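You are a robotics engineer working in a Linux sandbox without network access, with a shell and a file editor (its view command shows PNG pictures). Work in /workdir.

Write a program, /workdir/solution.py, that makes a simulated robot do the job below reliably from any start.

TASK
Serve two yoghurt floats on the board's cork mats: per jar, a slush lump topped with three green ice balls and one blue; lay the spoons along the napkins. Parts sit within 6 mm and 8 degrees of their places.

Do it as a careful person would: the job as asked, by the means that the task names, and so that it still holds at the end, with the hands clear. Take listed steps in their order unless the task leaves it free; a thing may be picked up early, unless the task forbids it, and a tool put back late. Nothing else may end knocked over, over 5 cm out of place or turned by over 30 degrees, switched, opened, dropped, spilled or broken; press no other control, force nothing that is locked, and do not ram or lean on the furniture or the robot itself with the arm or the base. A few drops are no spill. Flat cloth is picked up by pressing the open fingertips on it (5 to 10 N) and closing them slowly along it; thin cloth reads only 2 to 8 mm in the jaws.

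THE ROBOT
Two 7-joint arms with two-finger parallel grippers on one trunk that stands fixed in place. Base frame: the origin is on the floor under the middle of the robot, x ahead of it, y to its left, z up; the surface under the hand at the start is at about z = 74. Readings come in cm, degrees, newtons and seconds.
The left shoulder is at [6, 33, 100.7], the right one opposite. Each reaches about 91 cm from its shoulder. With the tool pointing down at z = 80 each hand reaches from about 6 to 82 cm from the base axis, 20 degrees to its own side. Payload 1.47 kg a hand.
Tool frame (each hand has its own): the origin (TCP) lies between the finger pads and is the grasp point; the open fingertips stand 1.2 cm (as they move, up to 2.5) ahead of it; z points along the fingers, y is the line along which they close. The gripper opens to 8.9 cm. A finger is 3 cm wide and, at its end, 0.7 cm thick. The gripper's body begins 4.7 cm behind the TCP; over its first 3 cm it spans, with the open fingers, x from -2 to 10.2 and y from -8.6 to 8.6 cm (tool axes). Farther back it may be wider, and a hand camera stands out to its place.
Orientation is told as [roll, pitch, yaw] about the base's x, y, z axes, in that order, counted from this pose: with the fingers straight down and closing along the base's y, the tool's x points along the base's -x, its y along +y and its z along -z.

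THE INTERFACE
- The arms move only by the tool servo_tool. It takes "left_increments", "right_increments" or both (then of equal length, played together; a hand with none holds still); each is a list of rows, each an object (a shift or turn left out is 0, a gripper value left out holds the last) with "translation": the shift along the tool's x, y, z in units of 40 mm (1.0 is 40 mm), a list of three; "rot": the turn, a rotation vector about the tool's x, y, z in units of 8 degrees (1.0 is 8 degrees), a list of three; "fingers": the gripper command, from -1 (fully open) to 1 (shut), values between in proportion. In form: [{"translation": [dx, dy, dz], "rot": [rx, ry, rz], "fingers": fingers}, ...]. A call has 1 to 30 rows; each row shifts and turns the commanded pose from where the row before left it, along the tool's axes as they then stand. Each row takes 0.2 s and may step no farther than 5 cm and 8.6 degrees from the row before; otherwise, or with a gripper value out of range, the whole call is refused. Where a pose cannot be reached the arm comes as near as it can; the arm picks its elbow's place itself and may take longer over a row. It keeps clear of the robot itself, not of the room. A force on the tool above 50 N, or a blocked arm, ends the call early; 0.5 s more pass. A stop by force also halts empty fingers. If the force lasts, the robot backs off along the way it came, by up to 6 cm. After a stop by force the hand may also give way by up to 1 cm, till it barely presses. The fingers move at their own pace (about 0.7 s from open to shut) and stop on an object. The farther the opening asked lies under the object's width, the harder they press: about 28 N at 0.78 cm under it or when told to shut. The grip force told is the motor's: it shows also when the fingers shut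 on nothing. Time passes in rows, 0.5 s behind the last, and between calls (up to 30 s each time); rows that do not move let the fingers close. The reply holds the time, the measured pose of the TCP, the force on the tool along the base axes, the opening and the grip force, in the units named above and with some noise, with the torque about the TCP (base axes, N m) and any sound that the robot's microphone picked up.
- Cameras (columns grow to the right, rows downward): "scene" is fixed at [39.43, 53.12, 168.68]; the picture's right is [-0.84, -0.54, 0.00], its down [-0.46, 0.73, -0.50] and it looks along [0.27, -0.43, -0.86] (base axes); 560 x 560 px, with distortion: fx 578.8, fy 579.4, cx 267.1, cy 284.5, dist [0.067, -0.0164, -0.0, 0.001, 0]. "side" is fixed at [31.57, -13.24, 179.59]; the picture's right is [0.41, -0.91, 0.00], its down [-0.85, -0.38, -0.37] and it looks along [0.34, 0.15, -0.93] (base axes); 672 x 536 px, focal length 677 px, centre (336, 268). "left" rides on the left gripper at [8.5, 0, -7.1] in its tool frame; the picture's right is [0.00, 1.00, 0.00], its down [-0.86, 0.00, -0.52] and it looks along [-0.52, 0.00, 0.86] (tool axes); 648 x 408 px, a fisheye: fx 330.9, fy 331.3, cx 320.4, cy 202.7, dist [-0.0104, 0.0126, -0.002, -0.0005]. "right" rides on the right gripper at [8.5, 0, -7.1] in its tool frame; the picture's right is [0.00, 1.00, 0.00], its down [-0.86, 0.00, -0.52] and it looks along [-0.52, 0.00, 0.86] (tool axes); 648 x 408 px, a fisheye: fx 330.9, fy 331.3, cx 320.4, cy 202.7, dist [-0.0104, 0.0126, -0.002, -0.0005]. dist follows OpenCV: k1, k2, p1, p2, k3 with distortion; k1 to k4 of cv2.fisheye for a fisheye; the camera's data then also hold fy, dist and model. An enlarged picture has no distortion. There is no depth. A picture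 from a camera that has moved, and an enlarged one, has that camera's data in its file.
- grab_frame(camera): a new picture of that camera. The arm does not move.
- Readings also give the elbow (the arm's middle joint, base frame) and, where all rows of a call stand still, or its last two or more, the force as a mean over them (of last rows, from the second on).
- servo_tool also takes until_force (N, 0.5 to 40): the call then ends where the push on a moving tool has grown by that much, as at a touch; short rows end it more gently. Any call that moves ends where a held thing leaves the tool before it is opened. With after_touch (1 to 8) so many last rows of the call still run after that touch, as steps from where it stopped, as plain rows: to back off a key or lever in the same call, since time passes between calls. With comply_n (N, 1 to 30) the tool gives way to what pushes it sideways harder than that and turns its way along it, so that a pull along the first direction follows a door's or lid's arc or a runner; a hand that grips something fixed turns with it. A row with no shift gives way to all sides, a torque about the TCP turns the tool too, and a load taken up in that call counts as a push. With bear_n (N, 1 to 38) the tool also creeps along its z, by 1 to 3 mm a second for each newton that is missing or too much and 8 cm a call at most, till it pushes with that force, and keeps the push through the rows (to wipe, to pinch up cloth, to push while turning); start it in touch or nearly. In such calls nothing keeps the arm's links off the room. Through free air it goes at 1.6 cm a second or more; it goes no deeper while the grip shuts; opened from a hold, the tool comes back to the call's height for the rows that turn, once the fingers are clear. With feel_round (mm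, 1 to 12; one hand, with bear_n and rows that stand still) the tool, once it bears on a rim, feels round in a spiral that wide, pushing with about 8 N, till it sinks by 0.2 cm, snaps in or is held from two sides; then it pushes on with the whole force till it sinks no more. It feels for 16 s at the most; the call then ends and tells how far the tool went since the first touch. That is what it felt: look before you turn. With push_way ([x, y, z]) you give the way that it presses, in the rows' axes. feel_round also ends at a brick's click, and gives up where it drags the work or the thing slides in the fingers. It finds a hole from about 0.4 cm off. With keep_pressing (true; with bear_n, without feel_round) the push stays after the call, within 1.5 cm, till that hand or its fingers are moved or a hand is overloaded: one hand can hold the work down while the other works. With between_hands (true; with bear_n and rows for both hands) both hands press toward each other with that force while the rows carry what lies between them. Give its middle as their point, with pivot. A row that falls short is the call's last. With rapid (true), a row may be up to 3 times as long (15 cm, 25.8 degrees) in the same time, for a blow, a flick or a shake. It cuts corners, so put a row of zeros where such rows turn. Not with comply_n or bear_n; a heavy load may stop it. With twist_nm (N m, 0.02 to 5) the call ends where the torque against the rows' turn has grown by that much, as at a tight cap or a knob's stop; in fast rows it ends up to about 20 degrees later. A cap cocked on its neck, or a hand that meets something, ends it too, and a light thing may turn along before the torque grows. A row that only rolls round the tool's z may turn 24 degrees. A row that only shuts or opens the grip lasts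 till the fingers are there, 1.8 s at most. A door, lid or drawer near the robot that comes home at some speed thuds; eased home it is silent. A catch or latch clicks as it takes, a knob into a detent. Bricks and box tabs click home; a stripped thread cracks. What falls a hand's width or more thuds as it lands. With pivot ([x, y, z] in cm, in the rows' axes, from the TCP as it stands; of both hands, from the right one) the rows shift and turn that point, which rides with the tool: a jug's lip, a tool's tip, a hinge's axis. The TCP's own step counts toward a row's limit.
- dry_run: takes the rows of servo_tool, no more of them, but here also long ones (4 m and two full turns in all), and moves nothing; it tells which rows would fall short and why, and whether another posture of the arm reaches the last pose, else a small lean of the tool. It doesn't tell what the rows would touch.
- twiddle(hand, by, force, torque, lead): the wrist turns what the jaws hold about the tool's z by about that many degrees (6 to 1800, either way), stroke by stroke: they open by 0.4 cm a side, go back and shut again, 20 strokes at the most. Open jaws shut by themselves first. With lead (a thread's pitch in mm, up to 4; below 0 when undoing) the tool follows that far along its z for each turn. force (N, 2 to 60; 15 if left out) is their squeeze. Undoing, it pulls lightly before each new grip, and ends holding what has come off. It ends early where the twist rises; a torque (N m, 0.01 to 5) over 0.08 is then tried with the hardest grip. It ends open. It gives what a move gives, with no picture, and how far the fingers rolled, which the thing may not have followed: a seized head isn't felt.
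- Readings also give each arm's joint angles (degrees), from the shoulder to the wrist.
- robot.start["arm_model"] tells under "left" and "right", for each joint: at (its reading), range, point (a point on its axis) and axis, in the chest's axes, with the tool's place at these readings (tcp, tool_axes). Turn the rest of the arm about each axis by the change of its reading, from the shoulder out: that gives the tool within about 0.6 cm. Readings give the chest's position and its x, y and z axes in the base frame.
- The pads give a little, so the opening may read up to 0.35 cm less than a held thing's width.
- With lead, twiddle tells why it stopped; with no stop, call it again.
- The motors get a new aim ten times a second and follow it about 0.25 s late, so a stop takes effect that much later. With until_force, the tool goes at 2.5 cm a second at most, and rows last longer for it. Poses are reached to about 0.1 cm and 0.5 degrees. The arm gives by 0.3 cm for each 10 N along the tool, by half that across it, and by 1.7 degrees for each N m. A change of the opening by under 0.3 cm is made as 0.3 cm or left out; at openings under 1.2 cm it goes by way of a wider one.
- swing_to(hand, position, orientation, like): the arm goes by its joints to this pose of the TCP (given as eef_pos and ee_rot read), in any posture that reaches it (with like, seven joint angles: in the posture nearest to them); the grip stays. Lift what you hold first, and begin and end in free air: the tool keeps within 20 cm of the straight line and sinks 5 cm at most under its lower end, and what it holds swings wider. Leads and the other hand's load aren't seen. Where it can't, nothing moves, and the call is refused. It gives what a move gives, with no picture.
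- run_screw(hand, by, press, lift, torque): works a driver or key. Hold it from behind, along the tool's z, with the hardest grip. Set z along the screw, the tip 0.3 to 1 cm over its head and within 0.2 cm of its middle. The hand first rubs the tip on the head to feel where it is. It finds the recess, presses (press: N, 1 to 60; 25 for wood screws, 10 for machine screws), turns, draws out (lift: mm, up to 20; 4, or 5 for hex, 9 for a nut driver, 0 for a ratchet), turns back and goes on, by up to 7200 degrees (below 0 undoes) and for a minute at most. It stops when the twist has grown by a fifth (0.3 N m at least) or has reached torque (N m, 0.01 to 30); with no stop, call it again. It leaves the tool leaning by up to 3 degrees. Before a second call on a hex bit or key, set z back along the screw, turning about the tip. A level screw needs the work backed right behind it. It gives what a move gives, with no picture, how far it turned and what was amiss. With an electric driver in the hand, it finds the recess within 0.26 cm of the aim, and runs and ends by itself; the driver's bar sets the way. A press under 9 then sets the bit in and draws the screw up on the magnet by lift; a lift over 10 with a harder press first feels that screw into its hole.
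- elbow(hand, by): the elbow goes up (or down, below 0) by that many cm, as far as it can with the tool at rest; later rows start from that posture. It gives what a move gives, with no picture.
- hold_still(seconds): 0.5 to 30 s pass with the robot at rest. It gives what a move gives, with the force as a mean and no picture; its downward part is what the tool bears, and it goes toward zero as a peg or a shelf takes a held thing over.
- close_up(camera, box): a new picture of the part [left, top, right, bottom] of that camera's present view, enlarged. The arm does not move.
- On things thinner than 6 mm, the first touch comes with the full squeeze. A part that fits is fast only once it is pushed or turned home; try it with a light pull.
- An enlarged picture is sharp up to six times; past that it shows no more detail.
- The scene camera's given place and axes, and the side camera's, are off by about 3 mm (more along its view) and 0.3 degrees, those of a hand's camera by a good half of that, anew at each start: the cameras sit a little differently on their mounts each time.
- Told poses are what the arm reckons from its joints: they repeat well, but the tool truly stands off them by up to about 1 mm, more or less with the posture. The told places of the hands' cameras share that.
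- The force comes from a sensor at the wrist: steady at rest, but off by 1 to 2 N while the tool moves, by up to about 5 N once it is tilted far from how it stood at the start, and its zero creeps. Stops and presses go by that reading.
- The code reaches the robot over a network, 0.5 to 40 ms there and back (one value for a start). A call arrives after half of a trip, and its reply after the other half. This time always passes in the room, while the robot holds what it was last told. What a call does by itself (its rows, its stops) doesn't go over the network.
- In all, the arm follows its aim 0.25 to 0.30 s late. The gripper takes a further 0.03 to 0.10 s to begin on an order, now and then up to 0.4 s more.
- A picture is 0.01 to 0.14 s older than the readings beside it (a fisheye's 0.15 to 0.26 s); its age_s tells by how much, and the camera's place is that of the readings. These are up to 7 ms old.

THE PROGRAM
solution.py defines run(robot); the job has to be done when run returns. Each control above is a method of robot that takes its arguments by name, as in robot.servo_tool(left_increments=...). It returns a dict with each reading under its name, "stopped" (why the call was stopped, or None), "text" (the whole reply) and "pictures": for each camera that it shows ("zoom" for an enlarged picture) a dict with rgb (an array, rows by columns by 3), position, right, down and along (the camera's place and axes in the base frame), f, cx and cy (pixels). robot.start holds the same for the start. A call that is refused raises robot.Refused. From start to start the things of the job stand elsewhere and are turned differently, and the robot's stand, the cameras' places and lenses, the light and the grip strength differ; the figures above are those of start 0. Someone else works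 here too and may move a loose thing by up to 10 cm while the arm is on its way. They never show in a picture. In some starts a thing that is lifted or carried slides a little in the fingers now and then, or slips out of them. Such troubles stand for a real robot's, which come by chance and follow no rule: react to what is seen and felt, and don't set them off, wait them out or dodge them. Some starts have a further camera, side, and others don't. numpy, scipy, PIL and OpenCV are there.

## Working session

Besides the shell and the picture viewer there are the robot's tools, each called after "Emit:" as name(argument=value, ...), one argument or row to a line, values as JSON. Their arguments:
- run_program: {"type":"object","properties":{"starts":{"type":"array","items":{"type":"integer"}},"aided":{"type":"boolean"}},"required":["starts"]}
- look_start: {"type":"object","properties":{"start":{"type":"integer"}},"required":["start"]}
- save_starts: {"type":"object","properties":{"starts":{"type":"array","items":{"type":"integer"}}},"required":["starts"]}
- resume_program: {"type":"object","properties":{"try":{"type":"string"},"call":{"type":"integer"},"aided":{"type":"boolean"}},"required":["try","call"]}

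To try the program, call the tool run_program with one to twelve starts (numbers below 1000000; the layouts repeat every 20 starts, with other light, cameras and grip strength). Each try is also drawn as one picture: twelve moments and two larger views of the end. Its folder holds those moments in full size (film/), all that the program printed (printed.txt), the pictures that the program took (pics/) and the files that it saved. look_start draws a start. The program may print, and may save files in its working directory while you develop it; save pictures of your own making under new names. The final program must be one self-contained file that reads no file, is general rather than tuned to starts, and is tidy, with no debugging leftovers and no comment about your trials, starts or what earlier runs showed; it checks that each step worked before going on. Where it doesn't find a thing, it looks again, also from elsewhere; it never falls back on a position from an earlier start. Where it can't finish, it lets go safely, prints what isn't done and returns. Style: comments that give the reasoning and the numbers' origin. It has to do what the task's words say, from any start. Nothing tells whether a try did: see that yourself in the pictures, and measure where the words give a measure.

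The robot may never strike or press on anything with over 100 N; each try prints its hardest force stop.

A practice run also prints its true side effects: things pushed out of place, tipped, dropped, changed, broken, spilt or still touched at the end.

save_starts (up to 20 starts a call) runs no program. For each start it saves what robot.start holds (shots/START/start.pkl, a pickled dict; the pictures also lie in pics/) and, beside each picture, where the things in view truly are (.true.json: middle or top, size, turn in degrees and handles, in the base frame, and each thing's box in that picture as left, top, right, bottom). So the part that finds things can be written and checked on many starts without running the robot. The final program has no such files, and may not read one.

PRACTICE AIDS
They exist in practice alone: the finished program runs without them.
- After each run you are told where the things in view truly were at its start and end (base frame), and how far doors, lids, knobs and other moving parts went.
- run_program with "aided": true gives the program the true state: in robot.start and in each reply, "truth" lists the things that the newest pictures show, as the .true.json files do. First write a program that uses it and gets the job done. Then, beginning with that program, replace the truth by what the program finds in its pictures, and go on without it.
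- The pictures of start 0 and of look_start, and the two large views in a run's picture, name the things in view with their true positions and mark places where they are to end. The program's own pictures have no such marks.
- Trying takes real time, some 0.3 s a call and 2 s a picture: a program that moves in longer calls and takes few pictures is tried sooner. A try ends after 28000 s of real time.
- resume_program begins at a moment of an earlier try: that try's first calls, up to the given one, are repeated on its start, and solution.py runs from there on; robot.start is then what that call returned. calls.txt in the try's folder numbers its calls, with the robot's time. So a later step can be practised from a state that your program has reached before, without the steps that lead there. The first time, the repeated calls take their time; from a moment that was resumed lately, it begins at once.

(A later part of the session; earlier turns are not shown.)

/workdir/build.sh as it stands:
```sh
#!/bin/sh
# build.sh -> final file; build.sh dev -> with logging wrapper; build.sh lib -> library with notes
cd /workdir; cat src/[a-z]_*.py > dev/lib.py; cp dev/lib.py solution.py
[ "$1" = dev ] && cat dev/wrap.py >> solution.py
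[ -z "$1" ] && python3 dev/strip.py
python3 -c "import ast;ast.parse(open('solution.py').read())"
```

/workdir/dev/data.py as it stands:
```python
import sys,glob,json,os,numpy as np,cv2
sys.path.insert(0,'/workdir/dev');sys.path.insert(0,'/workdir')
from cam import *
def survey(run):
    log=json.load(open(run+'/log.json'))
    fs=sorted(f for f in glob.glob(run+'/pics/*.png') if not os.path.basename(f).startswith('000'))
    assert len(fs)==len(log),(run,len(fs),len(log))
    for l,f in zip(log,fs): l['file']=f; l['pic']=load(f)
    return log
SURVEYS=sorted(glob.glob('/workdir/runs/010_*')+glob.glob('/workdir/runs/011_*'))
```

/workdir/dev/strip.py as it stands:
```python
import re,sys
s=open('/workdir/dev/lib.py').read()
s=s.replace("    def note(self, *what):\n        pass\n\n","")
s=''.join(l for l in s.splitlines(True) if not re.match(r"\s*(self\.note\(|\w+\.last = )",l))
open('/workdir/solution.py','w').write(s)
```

```bash
cd /workdir; sed -n 381,740p src/f_job.py
```

```text
            load.middle[2] += slide
        view.hide(load.points())
        self.sight_jar(view, jar)
        goal = slot.goal(room.board)
        if slot.kind in BALLS:
            goal = drop_point(goal, self.balls_in(slot.jar))
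        pose = self.put_pose(goal)
        above = shifted(pose, [0.0, 0.0, 2.5 if slot.kind == "lump" else 0.8])
        self.go(arm, raised(above, min(arm.aim[2], TRAVEL)), above, step=2.0)
        if arm.feel(pose, 3.0, 0.2):
            self.note("touch", arm.aim - pose)
            pose[2] = arm.aim[2] + 0.1
        arm.trim(pose)
        self.note("aim", load.place()[:3] - jar.place[:3], goal.place[:2] - jar.place[:2], [round(apart(o.thing.place, load.place()), 2) for o in self.within(slot.jar)[1:] if o.thing])
        self.release()

    def set_aside(self, thing, spots):
        """Bring a thing to one of the first few spots of the bare table."""
        plans = [plan_move(self.room, self.arms, [thing], spot)
                 for spot in itertools.islice(spots, 4)]
        plan = max(filter(None, plans), key=lambda plan: plan.score, default=None)
        if plan is None:
            raise Trouble(f"there is no room to set a {thing.kind} aside")
        self.make_ready(plan.arm)
        self.take(plan)
        self.put_on_table(plan.goal)

    def set_right(self, thing):
        """One step toward having a thing the right way up.  A jar that leans stays aslant in the
        fingers, but rights itself on the bare table; a lump is turned on its way there."""
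        if thing.kind == "spoon":
            self.roll_over(thing)
        else:
            self.set_aside(thing, free_spots(self.room, thing))
            thing.tilt = 0.0

    def roll_over(self, spoon):
        """Give a spoon that lies wrong side up a quarter turn, or first bring it to where that can
        be done.  It slides rather than rolls under a finger, so it goes from hand to hand."""
        room, (giver, taker) = self.room, self.arms
        passing = plan_pass(room, self.arms, spoon, spoon.place, 0.0)
        if passing is None:
            self.set_aside(spoon, (spot for spot in free_spots(room, spoon)
                                   if plan_pass(room, self.arms, spoon, spot.place, 2.0)))
            return
        (first_hold, giving), (hold, taking) = passing
        place = spoon.place
        self.make_ready(giver)
        self.take(Plan(0.0, giver, spoon, first_hold, None))
        self.go(giver, shifted(giver.aim, 2.5 * UP), giving, step=1.0)
        self.load = None          # from this height, it may be let go if anything goes wrong
        self.travel(taker, drawn_back(taking, 10.0), JAWS["green"].wide)
        if taker.feel(taking, 4.0, 0.4):
            raise Trouble("the fingers met something on the way to the spoon")
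        taker.grip(JAWS["spoon"].asked)
        giver.grip(JAWS["spoon"].wide)
        self.go(giver, drawn_back(giver.aim, 10.0), step=1.5)
        self.park(giver)
        self.load = Load(taker, spoon, hold, hold.middle, taker.gap)
        self.check_load()
        pose = pose_for(taker, "spoon", hold, Goal(place))
        self.go(taker, shifted(pose, 2.5 * UP), step=1.0)
        self.set_down(pose)
        self.look_at_put(taker, spoon, place)     # from its edge it mostly falls right side up

    # Checking and mending.

    def within(self, jar_slot):
        """The slots of a jar, the lump's first."""
        return [slot for slot in self.slots if slot.jar is jar_slot]

    def balls_in(self, jar_slot):
        return [slot.thing for slot in self.within(jar_slot)[1:] if slot.thing]

    def sight_board(self, view):
        """The board's place as a near view shows it, which is twice as exact as the survey's."""
        self.hide_jars(view)
        board = fit_board([view], self.room.board, 0.6)
        self.note("board", board.place - self.room.board, board.agree, board.cover)
        if board.cover < 0.2:     # a jar in the hand can hide nearly all of it
            return self.room.board
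        if board.agree < 0.5 or apart(board.place, self.room.board) > 0.9:
            raise Trouble("the board is not where it was")
        return board.place

    def sight_jar(self, view, jar):
        rim = fit([view], outline_of("jar"), jar.place, (1.0, 1.0, 0.0, 0.0),
                  (2.0, 2.0, 0.02, 0.04))
        self.note("rim", (rim.place - jar.place)[:2], rim.agree, rim.cover)
        if rim.agree < 0.65:      # a rim reads 0.8 or more, a wrong fit under 0.6
            raise Trouble("a jar is not where it was")
        jar.place[:2] = rim.place[:2]

    def look_at_put(self, arm, thing, place):
        """See how a jar or spoon lies that was put at a place; returns the view."""
        view = self.overlook(arm, place[:3], ABOVE[thing.kind])
        seen = sight_put(view, thing.kind, place)
        if seen is None:
            self.disown(thing)
            raise Trouble(f"the {thing.kind} is not where it was put")
        thing.place, thing.tilt = self.room.resting(thing.kind, seen.place), seen.tilt
        return view

    def look_at_lump(self, lump):
        """See how a lump lies that may have fallen."""
        arm, flat = self.nearest_arm(lump.place), self.room.resting("lump", lump.place)
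        self.make_ready(arm)
        seen = sight_fallen_lump(self.overlook(arm, flat[:3], ABOVE["jar"]), flat)
        if seen is None:
            raise Trouble("the lump is not where it was")
        lump.place, lump.tilt = seen.place, seen.tilt
        self.note("lump", lump.place, lump.tilt, np.round(1000 * np.array(top_side.last if lump.tilt == 90.0 else shows_underside.last), 1))

    def disown(self, thing):
        """Count a jar or spoon as loose again."""
        thing.served = False
        for slot in self.slots:
            if slot.thing is thing:
                slot.thing = None

    def check_on_board(self, arm, slot, within):
        """Look at a served jar or spoon.  If it is not that near its place, it is loose again."""
        room, thing = self.room, slot.thing
        view = self.look_at_put(arm, thing, slot.goal(room.board).place)
        room.board = self.sight_board(view)       # in one picture, the camera's errors cancel
        self.note("check", slot.name, thing.place - slot.goal(room.board).place, thing.tilt)
        if not slot.suits(thing, room.board, within):
            self.disown(thing)

    def look_into(self, arm, jar_slot, heading):
        """The balls in a jar, by kind; while there are none, its lump."""
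        jar = jar_slot.thing
        view = self.overlook(arm, jar.place[:3], ABOVE["jar"], heading)
        self.sight_jar(view, jar)
        mouth = np.hypot(MAP_X - jar.place[0], MAP_Y - jar.place[1]) < MOUTH - 0.5
        floor = jar.place[2] + LUMP_IN_JAR + HALF["lump"]
        seen = {kind: [Thing(kind, np.r_[place[:2], floor + HALF[kind], 0.0], True)
                       for place in find([view], kind, mouth, floor)] for kind in BALLS}
        if not any(seen.values()):
            seen["lump"] = find_sunk_lump(view, jar.place)
        return seen

    def take_stock(self, arm, jar_slot):
        """See what lies in a jar, and match it to the jar's slots."""
        room, jar, within = self.room, jar_slot.thing, self.within(jar_slot)
        known = [slot.kind for slot in within if slot.thing]
        for turn in (0.0, 90.0):      # if something seems to be gone, another side may show it
            roomier = np.sign(arm.bearing(jar.place) - arm.aim[3])
            seen = self.look_into(arm, jar_slot, arm.aim[3] + turn * roomier)
            if all(len(things) >= known.count(kind) for kind, things in seen.items()):
                break
        # Balls can't pass one another, so they are matched in their order from the blue one on.
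        blue_goal = within[-1].goal(room.board).place
        blue = seen["blue"][0].place if seen["blue"] else blue_goal

        def after(first, place):
            return (direction(jar.place, place) - direction(jar.place, first)) % 360.0

        for kind, things in seen.items():
            slots = [slot for slot in within if slot.kind == kind]
            wanted = [after(blue_goal, slot.goal(room.board).place) for slot in slots]
            misfit = np.subtract.outer(wanted, [after(blue, thing.place) for thing in things]) ** 2
            for slot in slots:
                slot.thing = None
            for i, j in zip(*optimize.linear_sum_assignment(misfit)):
                slots[i].thing = things[j]
        self.note("stock", *[(slot.thing.place - jar.place)[:2] for slot in within if slot.thing], "off", *[round(apart(slot.thing.place, slot.goal(room.board).place), 2) for slot in within if slot.thing], [(slot.thing.place[3], slot.thing.tilt) for slot in within[:1] if slot.thing and slot.thing.tilt])

    def stroke(self, arm, kind, first, last):
        """Rest the shut fingertips lightly on what lies under the first pose, and draw them on.
        Returns whether they found it there."""
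        self.travel(arm, raised(first), 0.0)
        self.go(arm, shifted(first, [0.0, 0.0, 4.0 if kind == "lump" else 2.5]), step=2.0)
        near = shifted(first, [0.0, 0.0, 0.5])
        met = arm.feel(near, 2.5, 0.2)
        if not met:
            arm.trim(near)
            met = arm.feel(shifted(first, [0.0, 0.0, -0.6]), 1.5, 0.07)
        self.note("stroke", met, first[3:], (last - first)[:3], arm.aim[2] - first[2])
        if met:
            # The stop leaves the fingers barely touching; each 0.1 cm deeper adds some 1.5 N.
            arm.move(shifted(arm.aim, [0.0, 0.0, -0.15 if kind == "lump" else -0.07]))
            arm.feel(arm.aim + last - first, 5.0, 0.1)
        arm.rise(TRAVEL)
        return met

    def topple(self, arm, jar_slot):
        """Push a lump that does not lie flat over onto its underside; returns whether that could
        be tried.  Upside down it could not be mended, so three looks vote on the side."""
        jar, slot = jar_slot.thing, self.within(jar_slot)[0]
        sightings, lump = [slot.thing], slot.thing
        if lump.tilt > 60.0:
            for turn in (-45.0, 45.0):
                seen = self.look_into(arm, jar_slot, arm.bearing(jar.place) + turn)
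                sightings += seen.get("lump", [])
        mean = unit(np.array([sighting.place[3] for sighting in sightings])).sum(0)
        lump.place[3] += 180.0 * (unit(lump.place[3]) @ mean < 0.0)
        plan = plan_pry(self.room, arm, jar, lump)
        self.note("topple", [(round(seen.place[3]), seen.tilt) for seen in sightings], plan and (plan[0][0][3:], plan[1]))
        if plan is None:
            return False
        (first, *path), shift = plan
        self.travel(arm, raised(first), OPEN)
        self.go(arm, shifted(first, 2.5 * UP), step=2.0)
        arm.trim(shifted(first, 2.5 * UP))
        if arm.feel(first, 1.5, 0.08):        # from its crest it can be slid, but not toppled
            self.note("stroke on crest", arm.aim[2] - first[2])
            arm.move(shifted(arm.aim, -0.12 * UP))
            arm.feel(shifted(arm.aim, shift), 4.0, 0.1)
        else:
            for pose in path:
                if arm.feel(pose, 3.0, 0.1):
                    self.note("stroke stopped", arm.aim - first)
                    break
            arm.move(first, step=0.15)        # if it has stuck, it must not rock back with a swing
        arm.rise(TRAVEL)
        return True

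    def next_stroke(self, arm, jar_slot):
        """The stroke that does a jar most good, or None.  Till the last ball is in, the others
        belong against the glass, to leave room for those that are still to fall."""
        (lump, *tops), balls = self.within(jar_slot), self.balls_in(jar_slot)
        waiting = 0 < len(balls) < len(tops)
        targets = {slot.thing: slot.goal(self.room.board, waiting).place
                   for slot in (tops if balls else [lump]) if slot.thing}
        close = 0.2 if waiting else 0.3 if balls else 0.25
        if any(apart(thing.place, target) > close for thing, target in targets.items()):
            for thing, by in useful_shifts(jar_slot.thing, targets):
                poses = plan_stroke(arm, jar_slot.thing, thing, set(balls) - {thing}, by)
                if poses is not None:
                    return thing.kind, *poses
            self.note("stuck")
        return None

    def tend(self, arm, jar_slot):
        """Look into a jar and shift what lies amiss, stroke by stroke."""
        if apart(arm.shoulder, jar_slot.thing.place) > 73.0:      # it would have to lean much
            arm = self.nearest_arm(jar_slot.thing.place)
        self.make_ready(arm)
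        self.take_stock(arm, jar_slot)
        lump, misses = self.within(jar_slot)[0], 0
        for _ in range(min(self.strokes, 20)):
            if lump.thing and lump.thing.tilt:
                if not self.topple(arm, jar_slot):        # the other arm comes from another side
                    arm, misses = self.arms[arm is self.arms[0]], misses + 1
                    self.make_ready(arm)
            elif stroke := self.next_stroke(arm, jar_slot):
                misses += not self.stroke(arm, *stroke)
            else:
                break
            self.strokes -= 1
            self.take_stock(arm, jar_slot)
            if misses > 2:
                break

    def review(self):
        """Look at all that is served: it may have been moved, or something has fallen in."""
        for slot in self.slots:
            if slot.thing and slot.jar is None:
                arm = self.nearest_arm(slot.thing.place)
                self.make_ready(arm)
                self.check_on_board(arm, slot, 0.5)
                if slot.kind == "jar" and slot.thing:
                    self.tend(arm, slot)

    # The steps.

    def serve(self, slot):
        """One attempt at a slot, or at the first leg of it."""
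        room = self.room
        things, goal = room.loose(slot.kind), slot.goal(room.board)
        if not things:
            raise Trouble(f"no {slot.kind} is in view")
        if slot.jar and any(other.thing and other.thing.tilt for other in self.within(slot.jar)):
            raise Trouble(f"the lump in {slot.jar.name} does not lie flat")
        for thing in things:
            if thing.kind == "lump" and "lump" in self.fallen:
                self.look_at_lump(thing)
            if thing.tilt:
                return self.set_right(thing)
        in_the_way = [thing for thing in things if apart(thing.place, goal.place) < 4.0]
        plan = plan_move(room, self.arms, in_the_way or things, goal)
        if plan is None:
            raise Trouble(f"no {slot.kind} can be reached")
        self.note("plan", slot.name, plan.arm.hand, plan.thing.place, plan.hold.family, plan.hold.heading, plan.hold.tilt, plan.score)
        self.make_ready(plan.arm)
        if plan.goal is goal and slot.jar is None:        # the hand's own errors then cancel
            room.board = self.sight_board(self.overlook(plan.arm, goal.place[:3], ABOVE[slot.kind]))
        self.take(plan)
        if plan.goal is not goal:
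            self.put_on_table(plan.goal)
        elif slot.jar is None:
            self.put_on_board(slot)
            slot.thing, plan.thing.served = plan.thing, True
            slot.tries += 1       # 0.6 is allowed, and the pictures are good to about 0.1
            self.check_on_board(plan.arm, slot, 0.35 if slot.tries < 3 else 0.5)
        else:
            self.put_in_jar(slot)
            slot.thing = plan.thing
            room.things.remove(plan.thing)
            lacking = len(self.missing())
            self.tend(plan.arm, slot.jar)
            if len(self.missing()) > lacking:
                raise Trouble(f"the {slot.kind} did not land in the jar")

    def clear_hands(self):
        """Put a load back where it came from, or else straight down, and raise the open hands."""
        for _ in range(2):
            with contextlib.suppress(Trouble):
                if self.load:
                    self.put_on_table(Goal(self.load.thing.place))
        if self.load:
            arm = self.load.arm
            arm.feel(shifted(arm.aim, [0.0, 0.0, TABLE - arm.aim[2]]), 3.0, 0.3)
            self.release()
        for arm in self.arms:
            arm.sync()
            if 0.3 < arm.gap and arm.aim[2] < TRAVEL - 1.0:
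                arm.grip(min(arm.gap + 1.0, OPEN))
            arm.rise(TRAVEL + 5.0)
            arm.grip(OPEN)

    def missing(self):
        return [slot for slot in self.slots if slot.thing is None]

    def run(self):
        attempts, failures = 48, 0        # 14 things, some of them handled twice
        for _ in range(16):
            try:
                self.clear_hands()
                self.survey()
                self.review()
                while self.missing() and attempts:
                    attempts -= 1
                    self.serve(self.missing()[0])
                    self.room.blur = failures = 0
                self.review()
                if not (self.missing() and attempts):
                    break
            except (Trouble, self.robot.Refused) as trouble:
                print(f"Looking again: {trouble}.")
                self.room.blur = min(0.4 * failures, 1.0)
                failures += 1
        with contextlib.suppress(Trouble, self.robot.Refused):
            self.clear_hands()
            for arm in self.arms:
                self.park(arm)
        names = [slot.name for slot in self.slots
                 if not (slot.thing and slot.suits(slot.thing, self.room.board, 0.55))]
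        print("Not done: " + ", ".join(names) if names else "Both floats are served.")


def run(robot):
    Job(robot).run()
```

```bash
cd /workdir; ./build.sh dev; cat dev/wrap.py; cat dev/x_edge.py; ls runs | tail -12
```

```text
# dev wrapper
import json, time, traceback
np.set_printoptions(precision=2, suppress=True, linewidth=200)
LOG = []
NOTES = open('notes.txt', 'w')
_init = Trouble.__init__
def _noted(self, *a):
    _init(self, *a)
    if not isinstance(self, OutOfReach): print('TROUBLE', *a, file=NOTES)
Trouble.__init__ = _noted
class DevJob(Job):
    def photo(self, arm):
        arm.settle()
        d = self.robot.grab_frame(camera=arm.hand)
        import inspect
        fr = [f.function for f in inspect.stack()[1:5]]
        LOG.append(dict(hand=arm.hand, pose=arm.aim.tolist(), gap=arm.gap, truth=d.get('truth'), by=fr, t=d.get('time_s'),
                        tuning=[np.array(a).tolist() for a in self.tuning[arm]] if arm in self.tuning else None,
                        load=self.load and [self.load.thing.kind, self.load.middle.tolist(), self.load.hold.heading],
                        board=None if self.room.board is None else self.room.board.tolist(),
                        slots=[None if s.thing is None else s.thing.place.tolist() for s in self.slots]))
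        return View(d["pictures"][arm.hand], arm.aim, arm.gap)
    def note(self, *what):
        print(f"[{len(LOG)} t{self.link.reading['time_s']:.0f}]", *[round(float(w), 2) if isinstance(w, (float, np.floating)) else tuple(map(float, w)) if isinstance(w, tuple) and np.ndim(w[0]) == 0 else w for w in what], file=NOTES, flush=True)
    def survey(self):
        super().survey()
        self.note("survey", self.room.board, [sum(t.kind == k for t in self.room.things) for k in KINDS])
    def take(self, plan):
        super().take(plan)
        self.note("took", plan.thing.place, self.load.middle, plan.arm.gap, plan.arm.read("grip_force"))
    def release(self):
        a = self.load.arm
        self.note("release", a.aim, a.gap, a.read("grip_force"), np.array(a.read("contact_force")))
        super().release()
    def clear_hands(self):
        self.note("clear", *[a.gap for a in self.arms], self.link.reading.get("text", "")[:0])
        super().clear_hands()
_servo = Link.play
def servo(self, rows, gap=None, **o):
    try: st = _servo(self, rows, gap, **o)
    except OutOfReach:
        print("   short:", *[f'{a.hand} {w[-1].round()} {a.aim.round()} {np.round(a.read("joint angles"))} {a.slack(w[-1]):.1f}' for a, w in rows.items()], [v[-70:] for k, v in self.reading.items() if "out of reach" in k], file=NOTES)
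        raise
    snd = [l for l in self.reading["text"].splitlines() if "sound" in l.lower() or "heard" in l.lower()]
    if (st and "until_force" not in o) or snd: print("   servo:", st, snd, self.reading["time_s"], file=NOTES)
    return st
Link.play = servo
_swing = Arm.swing_home
def swing(self):
    print("   swing", self.hand, self.aim, self.read("joint angles"), file=NOTES); _swing(self)
Arm.swing_home = swing
def run(robot):
    try:
        DevJob(robot).run()
    except Exception:
        traceback.print_exc(file=NOTES); print('CRASH', traceback.format_exc()[-300:])
    json.dump(LOG, open('log.json', 'w'))

class XJob(DevJob):
    def truth_of(self, place):
        tr = self.robot.grab_frame(camera="scene").get("truth") or []
        tr += LOG[-1]["truth"] or []
        ls = [t for t in tr if t["name"] == "slush lump"]
        t = min(ls, key=lambda t: apart(t["centre"], place))
        return {k: t[k] for k in t if k in ("centre", "tilt", "yaw", "up", "axes")}
    def run(self):
        rng = np.random.default_rng(int(self.robot.start["left_eef_pos"][0] * 100))
        self.clear_hands(); self.survey()
        lump = self.room.loose("lump")[0]
        for round in range(6):
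            try:
                # sabotage: stand it on its edge, or turn it right over
                for step in range(1 + round % 2):
                    self.look_at_lump(lump)
                    if lump.tilt == 0.0: lump.tilt = 180.0
                    elif lump.tilt == 90.0: lump.place[3] += 180.0
                    pts = combinations(np.arange(32.0, 76.0, 2.0), np.arange(-12.0, 40.0, 2.0), [TABLE])
                    ok = pts[(self.room.clearance(pts, (TABLE, lump)) > 4.5) & self.room.area[cells(pts)]]
                    plans = (plan_move(self.room, self.arms, [lump], g) for g in [Goal(np.r_[p[:2], TABLE + 2.48, 0.0]) for p in rng.permutation(ok)[:20]])
                    plan = next(p for p in plans if p)
                    self.make_ready(plan.arm); self.take(plan); self.put_on_table(plan.goal); lump.tilt = 0.0
                    self.note("SABOTAGED", self.truth_of(lump.place))
                where = lump.place.copy()
                self.clear_hands(); self.room.things = [t for t in self.room.things if t.kind != "lump"]; self.survey()
                lump = min(self.room.loose("lump"), key=lambda t: apart(t.place, where))
                for k in range(5):
                    self.look_at_lump(lump); self.note("   TRUE", self.truth_of(lump.place))
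                    if not lump.tilt: break
                    self.set_right(lump)
            except Trouble as t:
                where = lump.place.copy()
                self.clear_hands(); self.survey()
                lump = min(self.room.loose("lump"), key=lambda t: apart(t.place, where))
        self.clear_hands()
DevJob = XJob
083_start4012
083_start4013
083_start4014
083_start4015
083_start4016
083_start4017
083_start4018
083_start4019
084_start4019
085_start4019
086_start4100
086_start4107
```

Emit:
resume_program(
  try="083_start4019",
  call=160,
)

```text
start 4019: the program ran to its end; ended at 1705 s after 957 calls; force stops 0; side effects: none; picture: runs/087_start4019/film.png
truly, at the start (base frame, cm): serving board middle [41.1, -2.3, 74.9], turned -169.0 degrees; glass jar middle [66.2, 17.9, 78.6], turned -3.0 degrees; slush lump middle [57.1, 36.9, 75.7], turned -80.0 degrees; float spoon middle [71.1, -29.7, 76.1], turned -99.0 degrees; green ice ball middle [34.7, -35.7, 75.2], turned 11.0 degrees; green ice ball middle [76.1, -41.5, 75.2], turned 136.0 degrees; green ice ball middle [67.5, -10.8, 75.2], turned -176.0 degrees; blue ice ball middle [36.7, -22.7, 75.2], turned -46.0 degrees; glass jar middle [71.3, -2.8, 78.6], turned 92.0 degrees; slush lump middle [58.4, 29.0, 75.7], turned -80.0 degrees; float spoon middle [70.3, -34.8, 76.1], turned -99.0 degrees; green ice ball middle [60.0, -43.7, 75.2], turned 134.0 degrees; green ice ball middle [38.2, -16.7, 75.2], turned -1.0 degrees; green ice ball middle [66.4, -42.4, 75.2], turned 51.0 degrees; blue ice ball middle [45.9, -34.8, 75.2], turned 29.0 degrees; ice ball mould middle [55.5, -29.0, 74.4], turned -90.0 degrees
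truly, at the end (base frame, cm): serving board middle [40.9, -2.5, 74.9], turned -169.0 degrees; glass jar middle [51.7, -0.4, 79.8], turned 56.0 degrees; slush lump middle [35.8, -3.3, 79.9], turned -64.0 degrees; float spoon middle [43.9, -2.1, 76.2], turned -169.0 degrees; green ice ball middle [36.9, -1.8, 82.4], turned 31.0 degrees; green ice ball middle [34.9, -4.8, 82.4], turned -138.0 degrees; green ice ball middle [52.9, 1.1, 82.4], turned -158.0 degrees; blue ice ball middle [50.5, 0.7, 82.4], turned -17.0 degrees; glass jar middle [35.8, -3.3, 79.8], turned 103.0 degrees; slush lump middle [51.6, -0.6, 79.9], turned -119.0 degrees; float spoon middle [28.2, -5.0, 76.2], turned -169.0 degrees; green ice ball middle [50.6, -2.1, 82.4], turned -178.0 degrees; green ice ball middle [53.1, -1.3, 82.4], turned 1.0 degrees; green ice ball middle [37.2, -4.3, 82.4], turned 111.0 degrees; blue ice ball middle [34.6, -2.3, 82.4], turned 75.0 degrees; slush dish middle [57.7, 33.0, 74.4], turned -80.0 degrees
Looking again: the lump is not in the fingers.
Looking again: the lump is not in the fingers.
Looking again: the spoon is not in the fingers.
Both floats are served.
```

```bash
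cd /workdir; cat runs/087_start4019/notes.txt | cut -c1-200 | grep -v "rim\|release\|aim \[" | head -90; cat dev/chk.py
```

```text
[0 t235] clear 8.87 8.87 
[8 t266] survey [ 40.9   -2.38  75.72 190.86] [2, 2, 6, 2, 2]
[9 t283] board [-0.   -0.12  0.   -0.04] 0.91 0.61
[9 t283] check jar 1 [  -0.33    0.     -0.02 -190.82] 3.61
[11 t306] took [51.5  -0.33 79.8   0.  ] [0.02 0.   1.2 ] 7.83 28.4
[11 t327] down True [-0.02 -0.04  0.13  0.1   0.3   0.2 ]
[11 t331] plan jar 1 right [31.98 11.97 78.73 30.1 ] 0.0 60.0 0.0 -0.0
[12 t336] board [0.06 0.04 0.01 0.02] 0.96 0.82
[14 t354] took [31.68 11.41 78.6   0.  ] [0.03 0.   1.18] 7.71 27.8
[15 t366] board [-0.74 -0.08  0.    0.28] 0.85 0.04
[15 t370] down True [ 0.01 -0.02  0.55  0.    0.2   0.2 ]
[16 t378] board [-0.01  0.02  0.01  0.1 ] 0.91 0.68
[16 t378] check jar 1 [  -0.01    0.     -0.04 -190.94] 0.0
[16 t378] plan jar 2 right [71.31 -2.57 78.6   0.  ] 8.0 30.0 8.0 -0.5
[17 t388] board [-0.05  0.1   0.    0.  ] 1.0 0.69
[19 t407] took [71.34 -2.73 78.6   0.  ] [0.01 0.   1.1 ] 7.92 27.8
[20 t426] board [ 0.08 -0.13  0.01 -0.17] 1.0 0.38
[20 t432] down True [ 0.01  0.04  0.59  0.   -0.1   0.3 ]
[21 t440] board [ 0.06 -0.13  0.01 -0.15] 1.0 0.56
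[21 t440] check jar 2 [  -0.12    0.19   -0.05 -190.79] 0.0
[21 t440] plan lump in jar 1 left [58.45 29.04 75.75  0.05] 0.0 330.0 0.0 -0.03
[23 t458] took [58.4  28.99 75.75  0.04] [0.05 0.   2.76] 4.76 3.7
   servo: stopped in row 16 (left hand): the held thing left the tool; the commanded pose is now the measured one [] 463.5
TROUBLE the lump is not in the fingers
[23 t464] clear 4.55 8.87 
   swing left [ 32.  48. 100.   0.   0.   0.] [-138.9, 62.5, 132.6, 139.2, -40.9, 92.3, 12.3]
[31 t499] survey [ 40.92  -2.44  75.72 190.72] [2, 2, 6, 2, 2]
[32 t517] board [0.01 0.01 0.   0.2 ] 0.99 0.42
[32 t517] check jar 1 [  -0.02    0.     -0.03 -190.93] 0.0
[33 t528] stock off []
[34 t539] board [-0.03  0.12  0.01  0.04] 0.99 0.53
[34 t539] check jar 2 [  -0.12    0.14   -0.04 -190.97] 0.0
[35 t543] stock off []
[36 t554] lump [57.13 36.93 75.75  0.02] 0.0 12.7
[37 t559] lump [59.11 16.47 75.3   0.01] 180.0 2.9
[39 t578] took [59.11 16.47 75.3   0.01] [1.03 0.   2.  ] 4.81 6.7
[39 t594] down True [-0.02 -0.    0.05 -0.1   0.4   0.1 ]
[40 t604] lump [57.04 36.85 75.75  0.02] 0.0 12.0
[41 t610] lump [ 64.61   2.75  76.49 299.37] 90.0 [ 3.9 22.1]
   swing left [ 32.  48. 100.   0.   0.   0.] [-148.4, 54.5, 135.7, 140.4, -34.7, 85.4, 5.0]
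[43 t637] took [ 64.61   2.75  76.49 299.37] [0.07 0.   1.7 ] 4.76 5.6
[43 t650] down True [ 0.05  0.03 -0.01 -0.2  -0.1   0.2 ]
   swing right [ 32. -48. 100.   0.   0.   0.] [-154.3, 50.7, 138.5, 141.1, -30.9, 82.3, 0.8]
[44 t667] lump [57.12 36.93 75.75  0.02] 0.0 11.9
[45 t674] lump [64.6  -1.37 75.3   0.  ] 0.0 13.8
[45 t674] plan lump in jar 1 right [64.6  -1.37 75.3   0.  ] 0.0 30.0 0.0 -0.0
[47 t695] took [64.63 -1.3  75.3  -0.  ] [-0.04  0.    2.86] 4.76 6.0
[48 t704] inhand [-0.04  0.    2.86] -0.05 0.64
[49 t722] stock [ 0.75 -0.24] off 0.79 []
[49 t739] stroke True [20.53  0.    0.  ] [-0.75  0.25  0.  ] -0.02
[50 t747] stock [-0.05 -0.12] off 0.13 []
[51 t757] lump [57.13 36.93 75.75  0.02] 0.0 13.0
[51 t757] plan lump in jar 2 left [57.13 36.93 75.75  0.02] 0.0 0.0 0.0 -0.0
[53 t771] took [57.12 36.92 75.75  0.03] [-0.02  0.    2.81] 4.76 6.1
   servo: stopped in row 23 (left hand): the held thing left the tool; the commanded pose is now the measured one [] 777.3
TROUBLE the lump is not in the fingers
[53 t777] clear 4.47 8.87 
[61 t809] survey [ 40.91  -2.41  75.73 190.78] [2, 1, 6, 2, 2]
[62 t828] board [-0.03  0.07  0.    0.16] 1.0 0.41
[62 t828] check jar 1 [  -0.02   -0.03   -0.03 -190.95] 0.0
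[63 t832] stock [-0.03 -0.11] off 0.11 []
[64 t837] board [ 0.02  0.06  0.01 -0.  ] 0.99 0.52
[64 t837] check jar 2 [  -0.12    0.14   -0.04 -190.94] 0.0
[65 t841] stock off []
[66 t852] lump [36.75  7.58 75.3   0.01] 0.0 8.2
[66 t852] plan lump in jar 2 right [36.75  7.58 75.3   0.01] 0.0 90.0 0.0 -0.06
[68 t872] took [36.81  7.64 75.3   0.01] [-0.04  0.    2.73] 4.76 4.7
[69 t882] inhand [-0.04  0.    2.73] 0.09 0.65
[70 t894] stock [-0.    0.56] off 0.56 []
[70 t906] stroke True [44.93  0.    0.  ] [ 0.   -0.55  0.  ] -0.02
[71 t914] stock [-0.04  0.05] off 0.06 []
[71 t914] plan green ball in jar 1 right [ 38.26 -16.53  75.2   -0.01] None 30.0 0.0 -0.0
[73 t929] took [ 38.28 -16.64  75.2   -0.01] [-0.04  0.    1.66] 2.32 0.2
[74 t935] inhand [-0.04  0.    1.66] -0.08 0.89
[75 t946] stock [-0.1  -0.04] [ 1.26 -0.81] off 0.11 0.24 []
[75 t962] stroke True [-24.49  -8.     0.  ] [ 0.9 -0.7  0. ] -0.16
[76 t971] stock [-0.03 -0.12] [ 1.62 -1.13] off 0.13 0.24 []
[76 t971] plan green ball in jar 1 right [ 59.98 -43.63  75.2    0.  ] None 345.0 0.0 -0.0
[78 t986] took [ 60.04 -43.68  75.2    0.  ] [-0.    0.    1.67] 2.32 0.1
[79 t995] inhand [-0.    0.    1.67] -0.01 0.77
[80 t1009] stock [-0.09 -0.05] [ 1.61 -1.09] [-1.11 -0.96] off 0.1 0.21 0.5 []
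[80 t1022] stroke True [50.52  8.    0.  ] [ 0.3 -1.5  0. ] -0.12
[81 t1031] stock [-0.1  -0.03] [ 1.59 -1.1 ] [-1.01 -1.64] off 0.1 0.2 0.21 []
[81 t1031] plan green ball in jar 1 right [ 67.57 -10.58  75.2   -0.01] None 15.0 0.0 -0.0
[83 t1047] took [ 67.65 -10.73  75.2    0.01] [-0.    0.    1.66] 2.29 0.1
[84 t1054] inhand [-0.    0.    1.66] -0.07 0.85
[85 t1065] stock [-0.1  -0.06] [ 1.55 -1.12] [-1.01 -1.63] [0.55 1.46] off 0.11 0.2 0.2 0.42 []
[85 t1081] stroke True [50.53 -8.    0.  ] [1.5 0.2 0. ] -0.08
[86 t1091] stock [-0.12 -0.03] [ 1.54 -1.09] [-1.02 -1.64] [1.28 1.54] off 0.13 0.16 0.22 0.33 []
[86 t1091] plan blue ball in jar 1 left [ 36.69 -22.62  75.2   -0.02] None 300.0 0.0 -0.0
"""chk.py < lines: start | bx by yaw | jars | lumps | spoons(x y yaw) | greens | blues  (end positions as told)"""
import sys,numpy as np
from scipy.optimize import linear_sum_assignment as L
for ln in sys.stdin:
    if not ln.strip(): continue
    s,b,*parts=[np.array(p.split(),float) for p in ln.split('|')]
    c,sn=np.cos(np.radians(b[2])),np.sin(np.radians(b[2]))
    own=lambda p:(p-b[:2])@np.array([[c,-sn],[sn,c]])
    M=(-11,5);k=1.22
    goals=[[(u,0) for u in M]]*2+[[(-3,.1),(13,.1)],[(u+a*k,e*k) for u in M for a,e in((-1,1),(1,1),(-1,-1))],[(u+k,-k) for u in M]]
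    out=[];worst=0
    for n,p,g in zip('JLSGB',parts,goals):
        p=p.reshape(len(g),-1);d=np.linalg.norm(own(p[:,:2])[:,None]-np.array(g),axis=2);i,j=L(d)
        out.append(f"{n}{d[i,j].max():.2f}"+(f"/{np.abs((p[:,2]-b[2]+180)%360-180).max():.0f}" if n=='S' else ''));worst=max(worst,d[i,j].max())
    print(int(s[0]),'ok ' if worst<.6 else 'BAD',*out)
```

```bash
cd /workdir; echo "4019|40.9 -2.5 -169|51.7 -0.4 35.8 -3.3|35.8 -3.3 51.6 -0.6|43.9 -2.1 -169 28.2 -5.0 -169|36.9 -1.8 34.9 -4.8 52.9 1.1 50.6 -2.1 53.1 -1.3 37.2 -4.3|50.5 0.7 34.6 -2.3" | python3 dev/chk.py; cd dev; cat lumpsheet.py; cat t_edge3.py | head -60; cat d2.py
```

```text
4019 ok  J0.25 L0.25 S0.09/0 G0.30 B0.27
"""lumpsheet.py < lines 'RUN x y x y': the last picture of each jar before its first ball"""
from d2 import *
SZ=200;R=3.6;ims=[]
for ln in sys.stdin:
    run,*xy=ln.split()
    fs=sorted(glob.glob(f'/workdir/runs/{run}/pics/*.png'),key=lambda f:int(os.path.basename(f).split('_')[0]))
    for p in np.array(xy,float).reshape(-1,2):
        p=np.r_[p,80.6];best=None
        for f in fs[4:]:
            j=json.load(open(f[:-4]+'.json'))
            if np.hypot(*(np.array(j['position'])-p)[:2])>1.0 or j['position'][2]>105: continue
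            pic=load(f);v=S.View(pic,np.zeros(6),8.8)
            g=np.stack(np.broadcast_arrays(p[0]+np.linspace(R,-R,SZ)[:,None],p[1]+np.linspace(R,-R,SZ),p[2]),-1)
            im=cv2.remap(np.asarray(pic['rgb'])[...,::-1].copy(),v.project(g),None,cv2.INTER_CUBIC)
            c=cv2.GaussianBlur(im,(0,0),3).astype(float)+8;m=np.hypot(*(np.indices((SZ,SZ))-SZ/2))<SZ*.38
            gr=(2*np.log(c[...,1])-np.log(c[...,0])-np.log(c[...,2]))[m]
            if np.percentile(gr,95)-np.percentile(gr,30)>.17:
                if best is not None: break
                continue
            best=im;k=os.path.basename(f).split('_')[0]
        if best is None: best=np.zeros((SZ,SZ,3),np.uint8);k='-'
        best=np.clip((best.astype(float)-np.median(best))*2.2+140,0,255).astype(np.uint8)
        cv2.putText(best,run[-4:]+':'+k,(3,14),0,.5,(0,0,255),1);ims.append(best)
N=6
while len(ims)%N: ims.append(ims[0]*0)
cv2.imwrite('/tmp/a.png',np.vstack([np.hstack(ims[i:i+N]) for i in range(0,len(ims),N)]))
exec(open('t_edge.py').read().split("ims=[]")[0])
log=getlog('028_start169')
for i in (16,17,40,100):
    l=log[i];v=view(l);J=[t for t in truths(l,'jar') if t[1]<0][0]
    f=S.find_sunk_lump(v,J); cases.append((v,f[0])) if f else print('none',i)
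log=getlog('022_start169')
for i,l in enumerate(log):
    if 'overlook' in l['by'] and not l['load'] and l['truth']:
        v=view(l)
        for t in l['truth']:
            if t['name']=='slush lump' and 20<t['tilt']<60 and S.apart(t['centre'],v.eye)<3 and len(cases)<15:
                J=min(truths(l,'jar'),key=lambda j:S.apart(j,t['centre']));f=S.find_sunk_lump(v,J)
                print(i,t,f);cases.append((v,f[0]))
for edges,half,rough in itertools.product(((0.3,1.0),(0.35,0.9)),(1.3,1.33),(0.07,0.05,0.03)):
    out=[]
    for v,p in cases:
        def ol(view,pl):
            s,c=np.sin(np.radians(pl[4])),np.cos(np.radians(pl[4]))
            return [S.Edge(S.silhouette(view,pl[:3],2.5,half,edges,c*S.UP+s*S.unit(pl[3])),'light',0.1,rough)]
        a,b=(max((S.fit([v],ol,np.r_[p+[0,0,0,d],t],(.3,.3,0,0,0),(2,2,.05,10,.1)) for t in (45,68,95)),key=lambda f:f.agree) for d in (0,180))
        out.append(f'{a.agree:.2f}{a.agree-b.agree:+.2f}/{a.place[4]:.0f}')
    print(edges,half,rough,*out)
from data import *
import lib as S,time
from mont import mont
np.set_printoptions(precision=2,suppress=True,linewidth=220)
NAME={'glass jar':'jar','slush lump':'lump','green ice ball':'green','blue ice ball':'blue','float spoon':'spoon','serving board':'board'}
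def getlog(run):
    run=run if run.startswith('/') else '/workdir/runs/'+run
    log=json.load(open(run+'/log.json'))
    fs=sorted(f for f in glob.glob(run+'/pics/*.png') if not os.path.basename(f).startswith('000'))
    fs.sort(key=lambda f:int(os.path.basename(f).split('_')[0]))
    if len(fs)==len(log)+1: fs=fs[1:]
    assert len(fs)==len(log),(run,len(fs),len(log))
    tun={}
    for l,f in zip(log,fs):
        l['file']=f
        if l['tuning']: tun[l['hand']]=l['tuning']
    for l in log: l['tuning']=tun.get(l['hand'])
    return log
def view(l,cal=True):
    v=S.View(load(l['file']),np.array(l['pose']),l['gap'])
    return v.calibrate(*map(np.array,l['tuning'])) if cal else v
def sweep(log,i=0):
    out=[]
    for h in S.HANDS:
        vs=[view(l,False) for l in log[i:i+8] if l['hand']==h]
        f=S.fit(vs,S.finger_outline,[0,0,0],[.5,.5,.5],[.3,.3,.3]);c=S.table_cast(vs)
        out+=[v.calibrate(f.place,c) for v in vs]
    return out
def truths(l,kind): return [np.r_[t['centre'],t['yaw']] for t in l['truth'] or [] if NAME.get(t['name'])==kind]
def crop(v,p,r,size=300):
    c=v.project(np.array(p[:3],float));k=r*v.picture['f']/np.linalg.norm(v.eye-p[:3]);s=size/(2*k)
    M=np.array([[s,0,size/2-s*c[0]],[0,s,size/2-s*c[1]]])
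    im=cv2.warpAffine(np.asarray(v.picture['rgb'])[...,::-1].copy(),M,(size,size),flags=cv2.INTER_CUBIC)
    def draw(edges,col=(0,0,255)):
        for e in edges:
            for q in v.project(e.points)[::2]: cv2.circle(im,tuple(np.rint(M@np.r_[q,1]).astype(int)),1,col,-1)
    return im,draw
```

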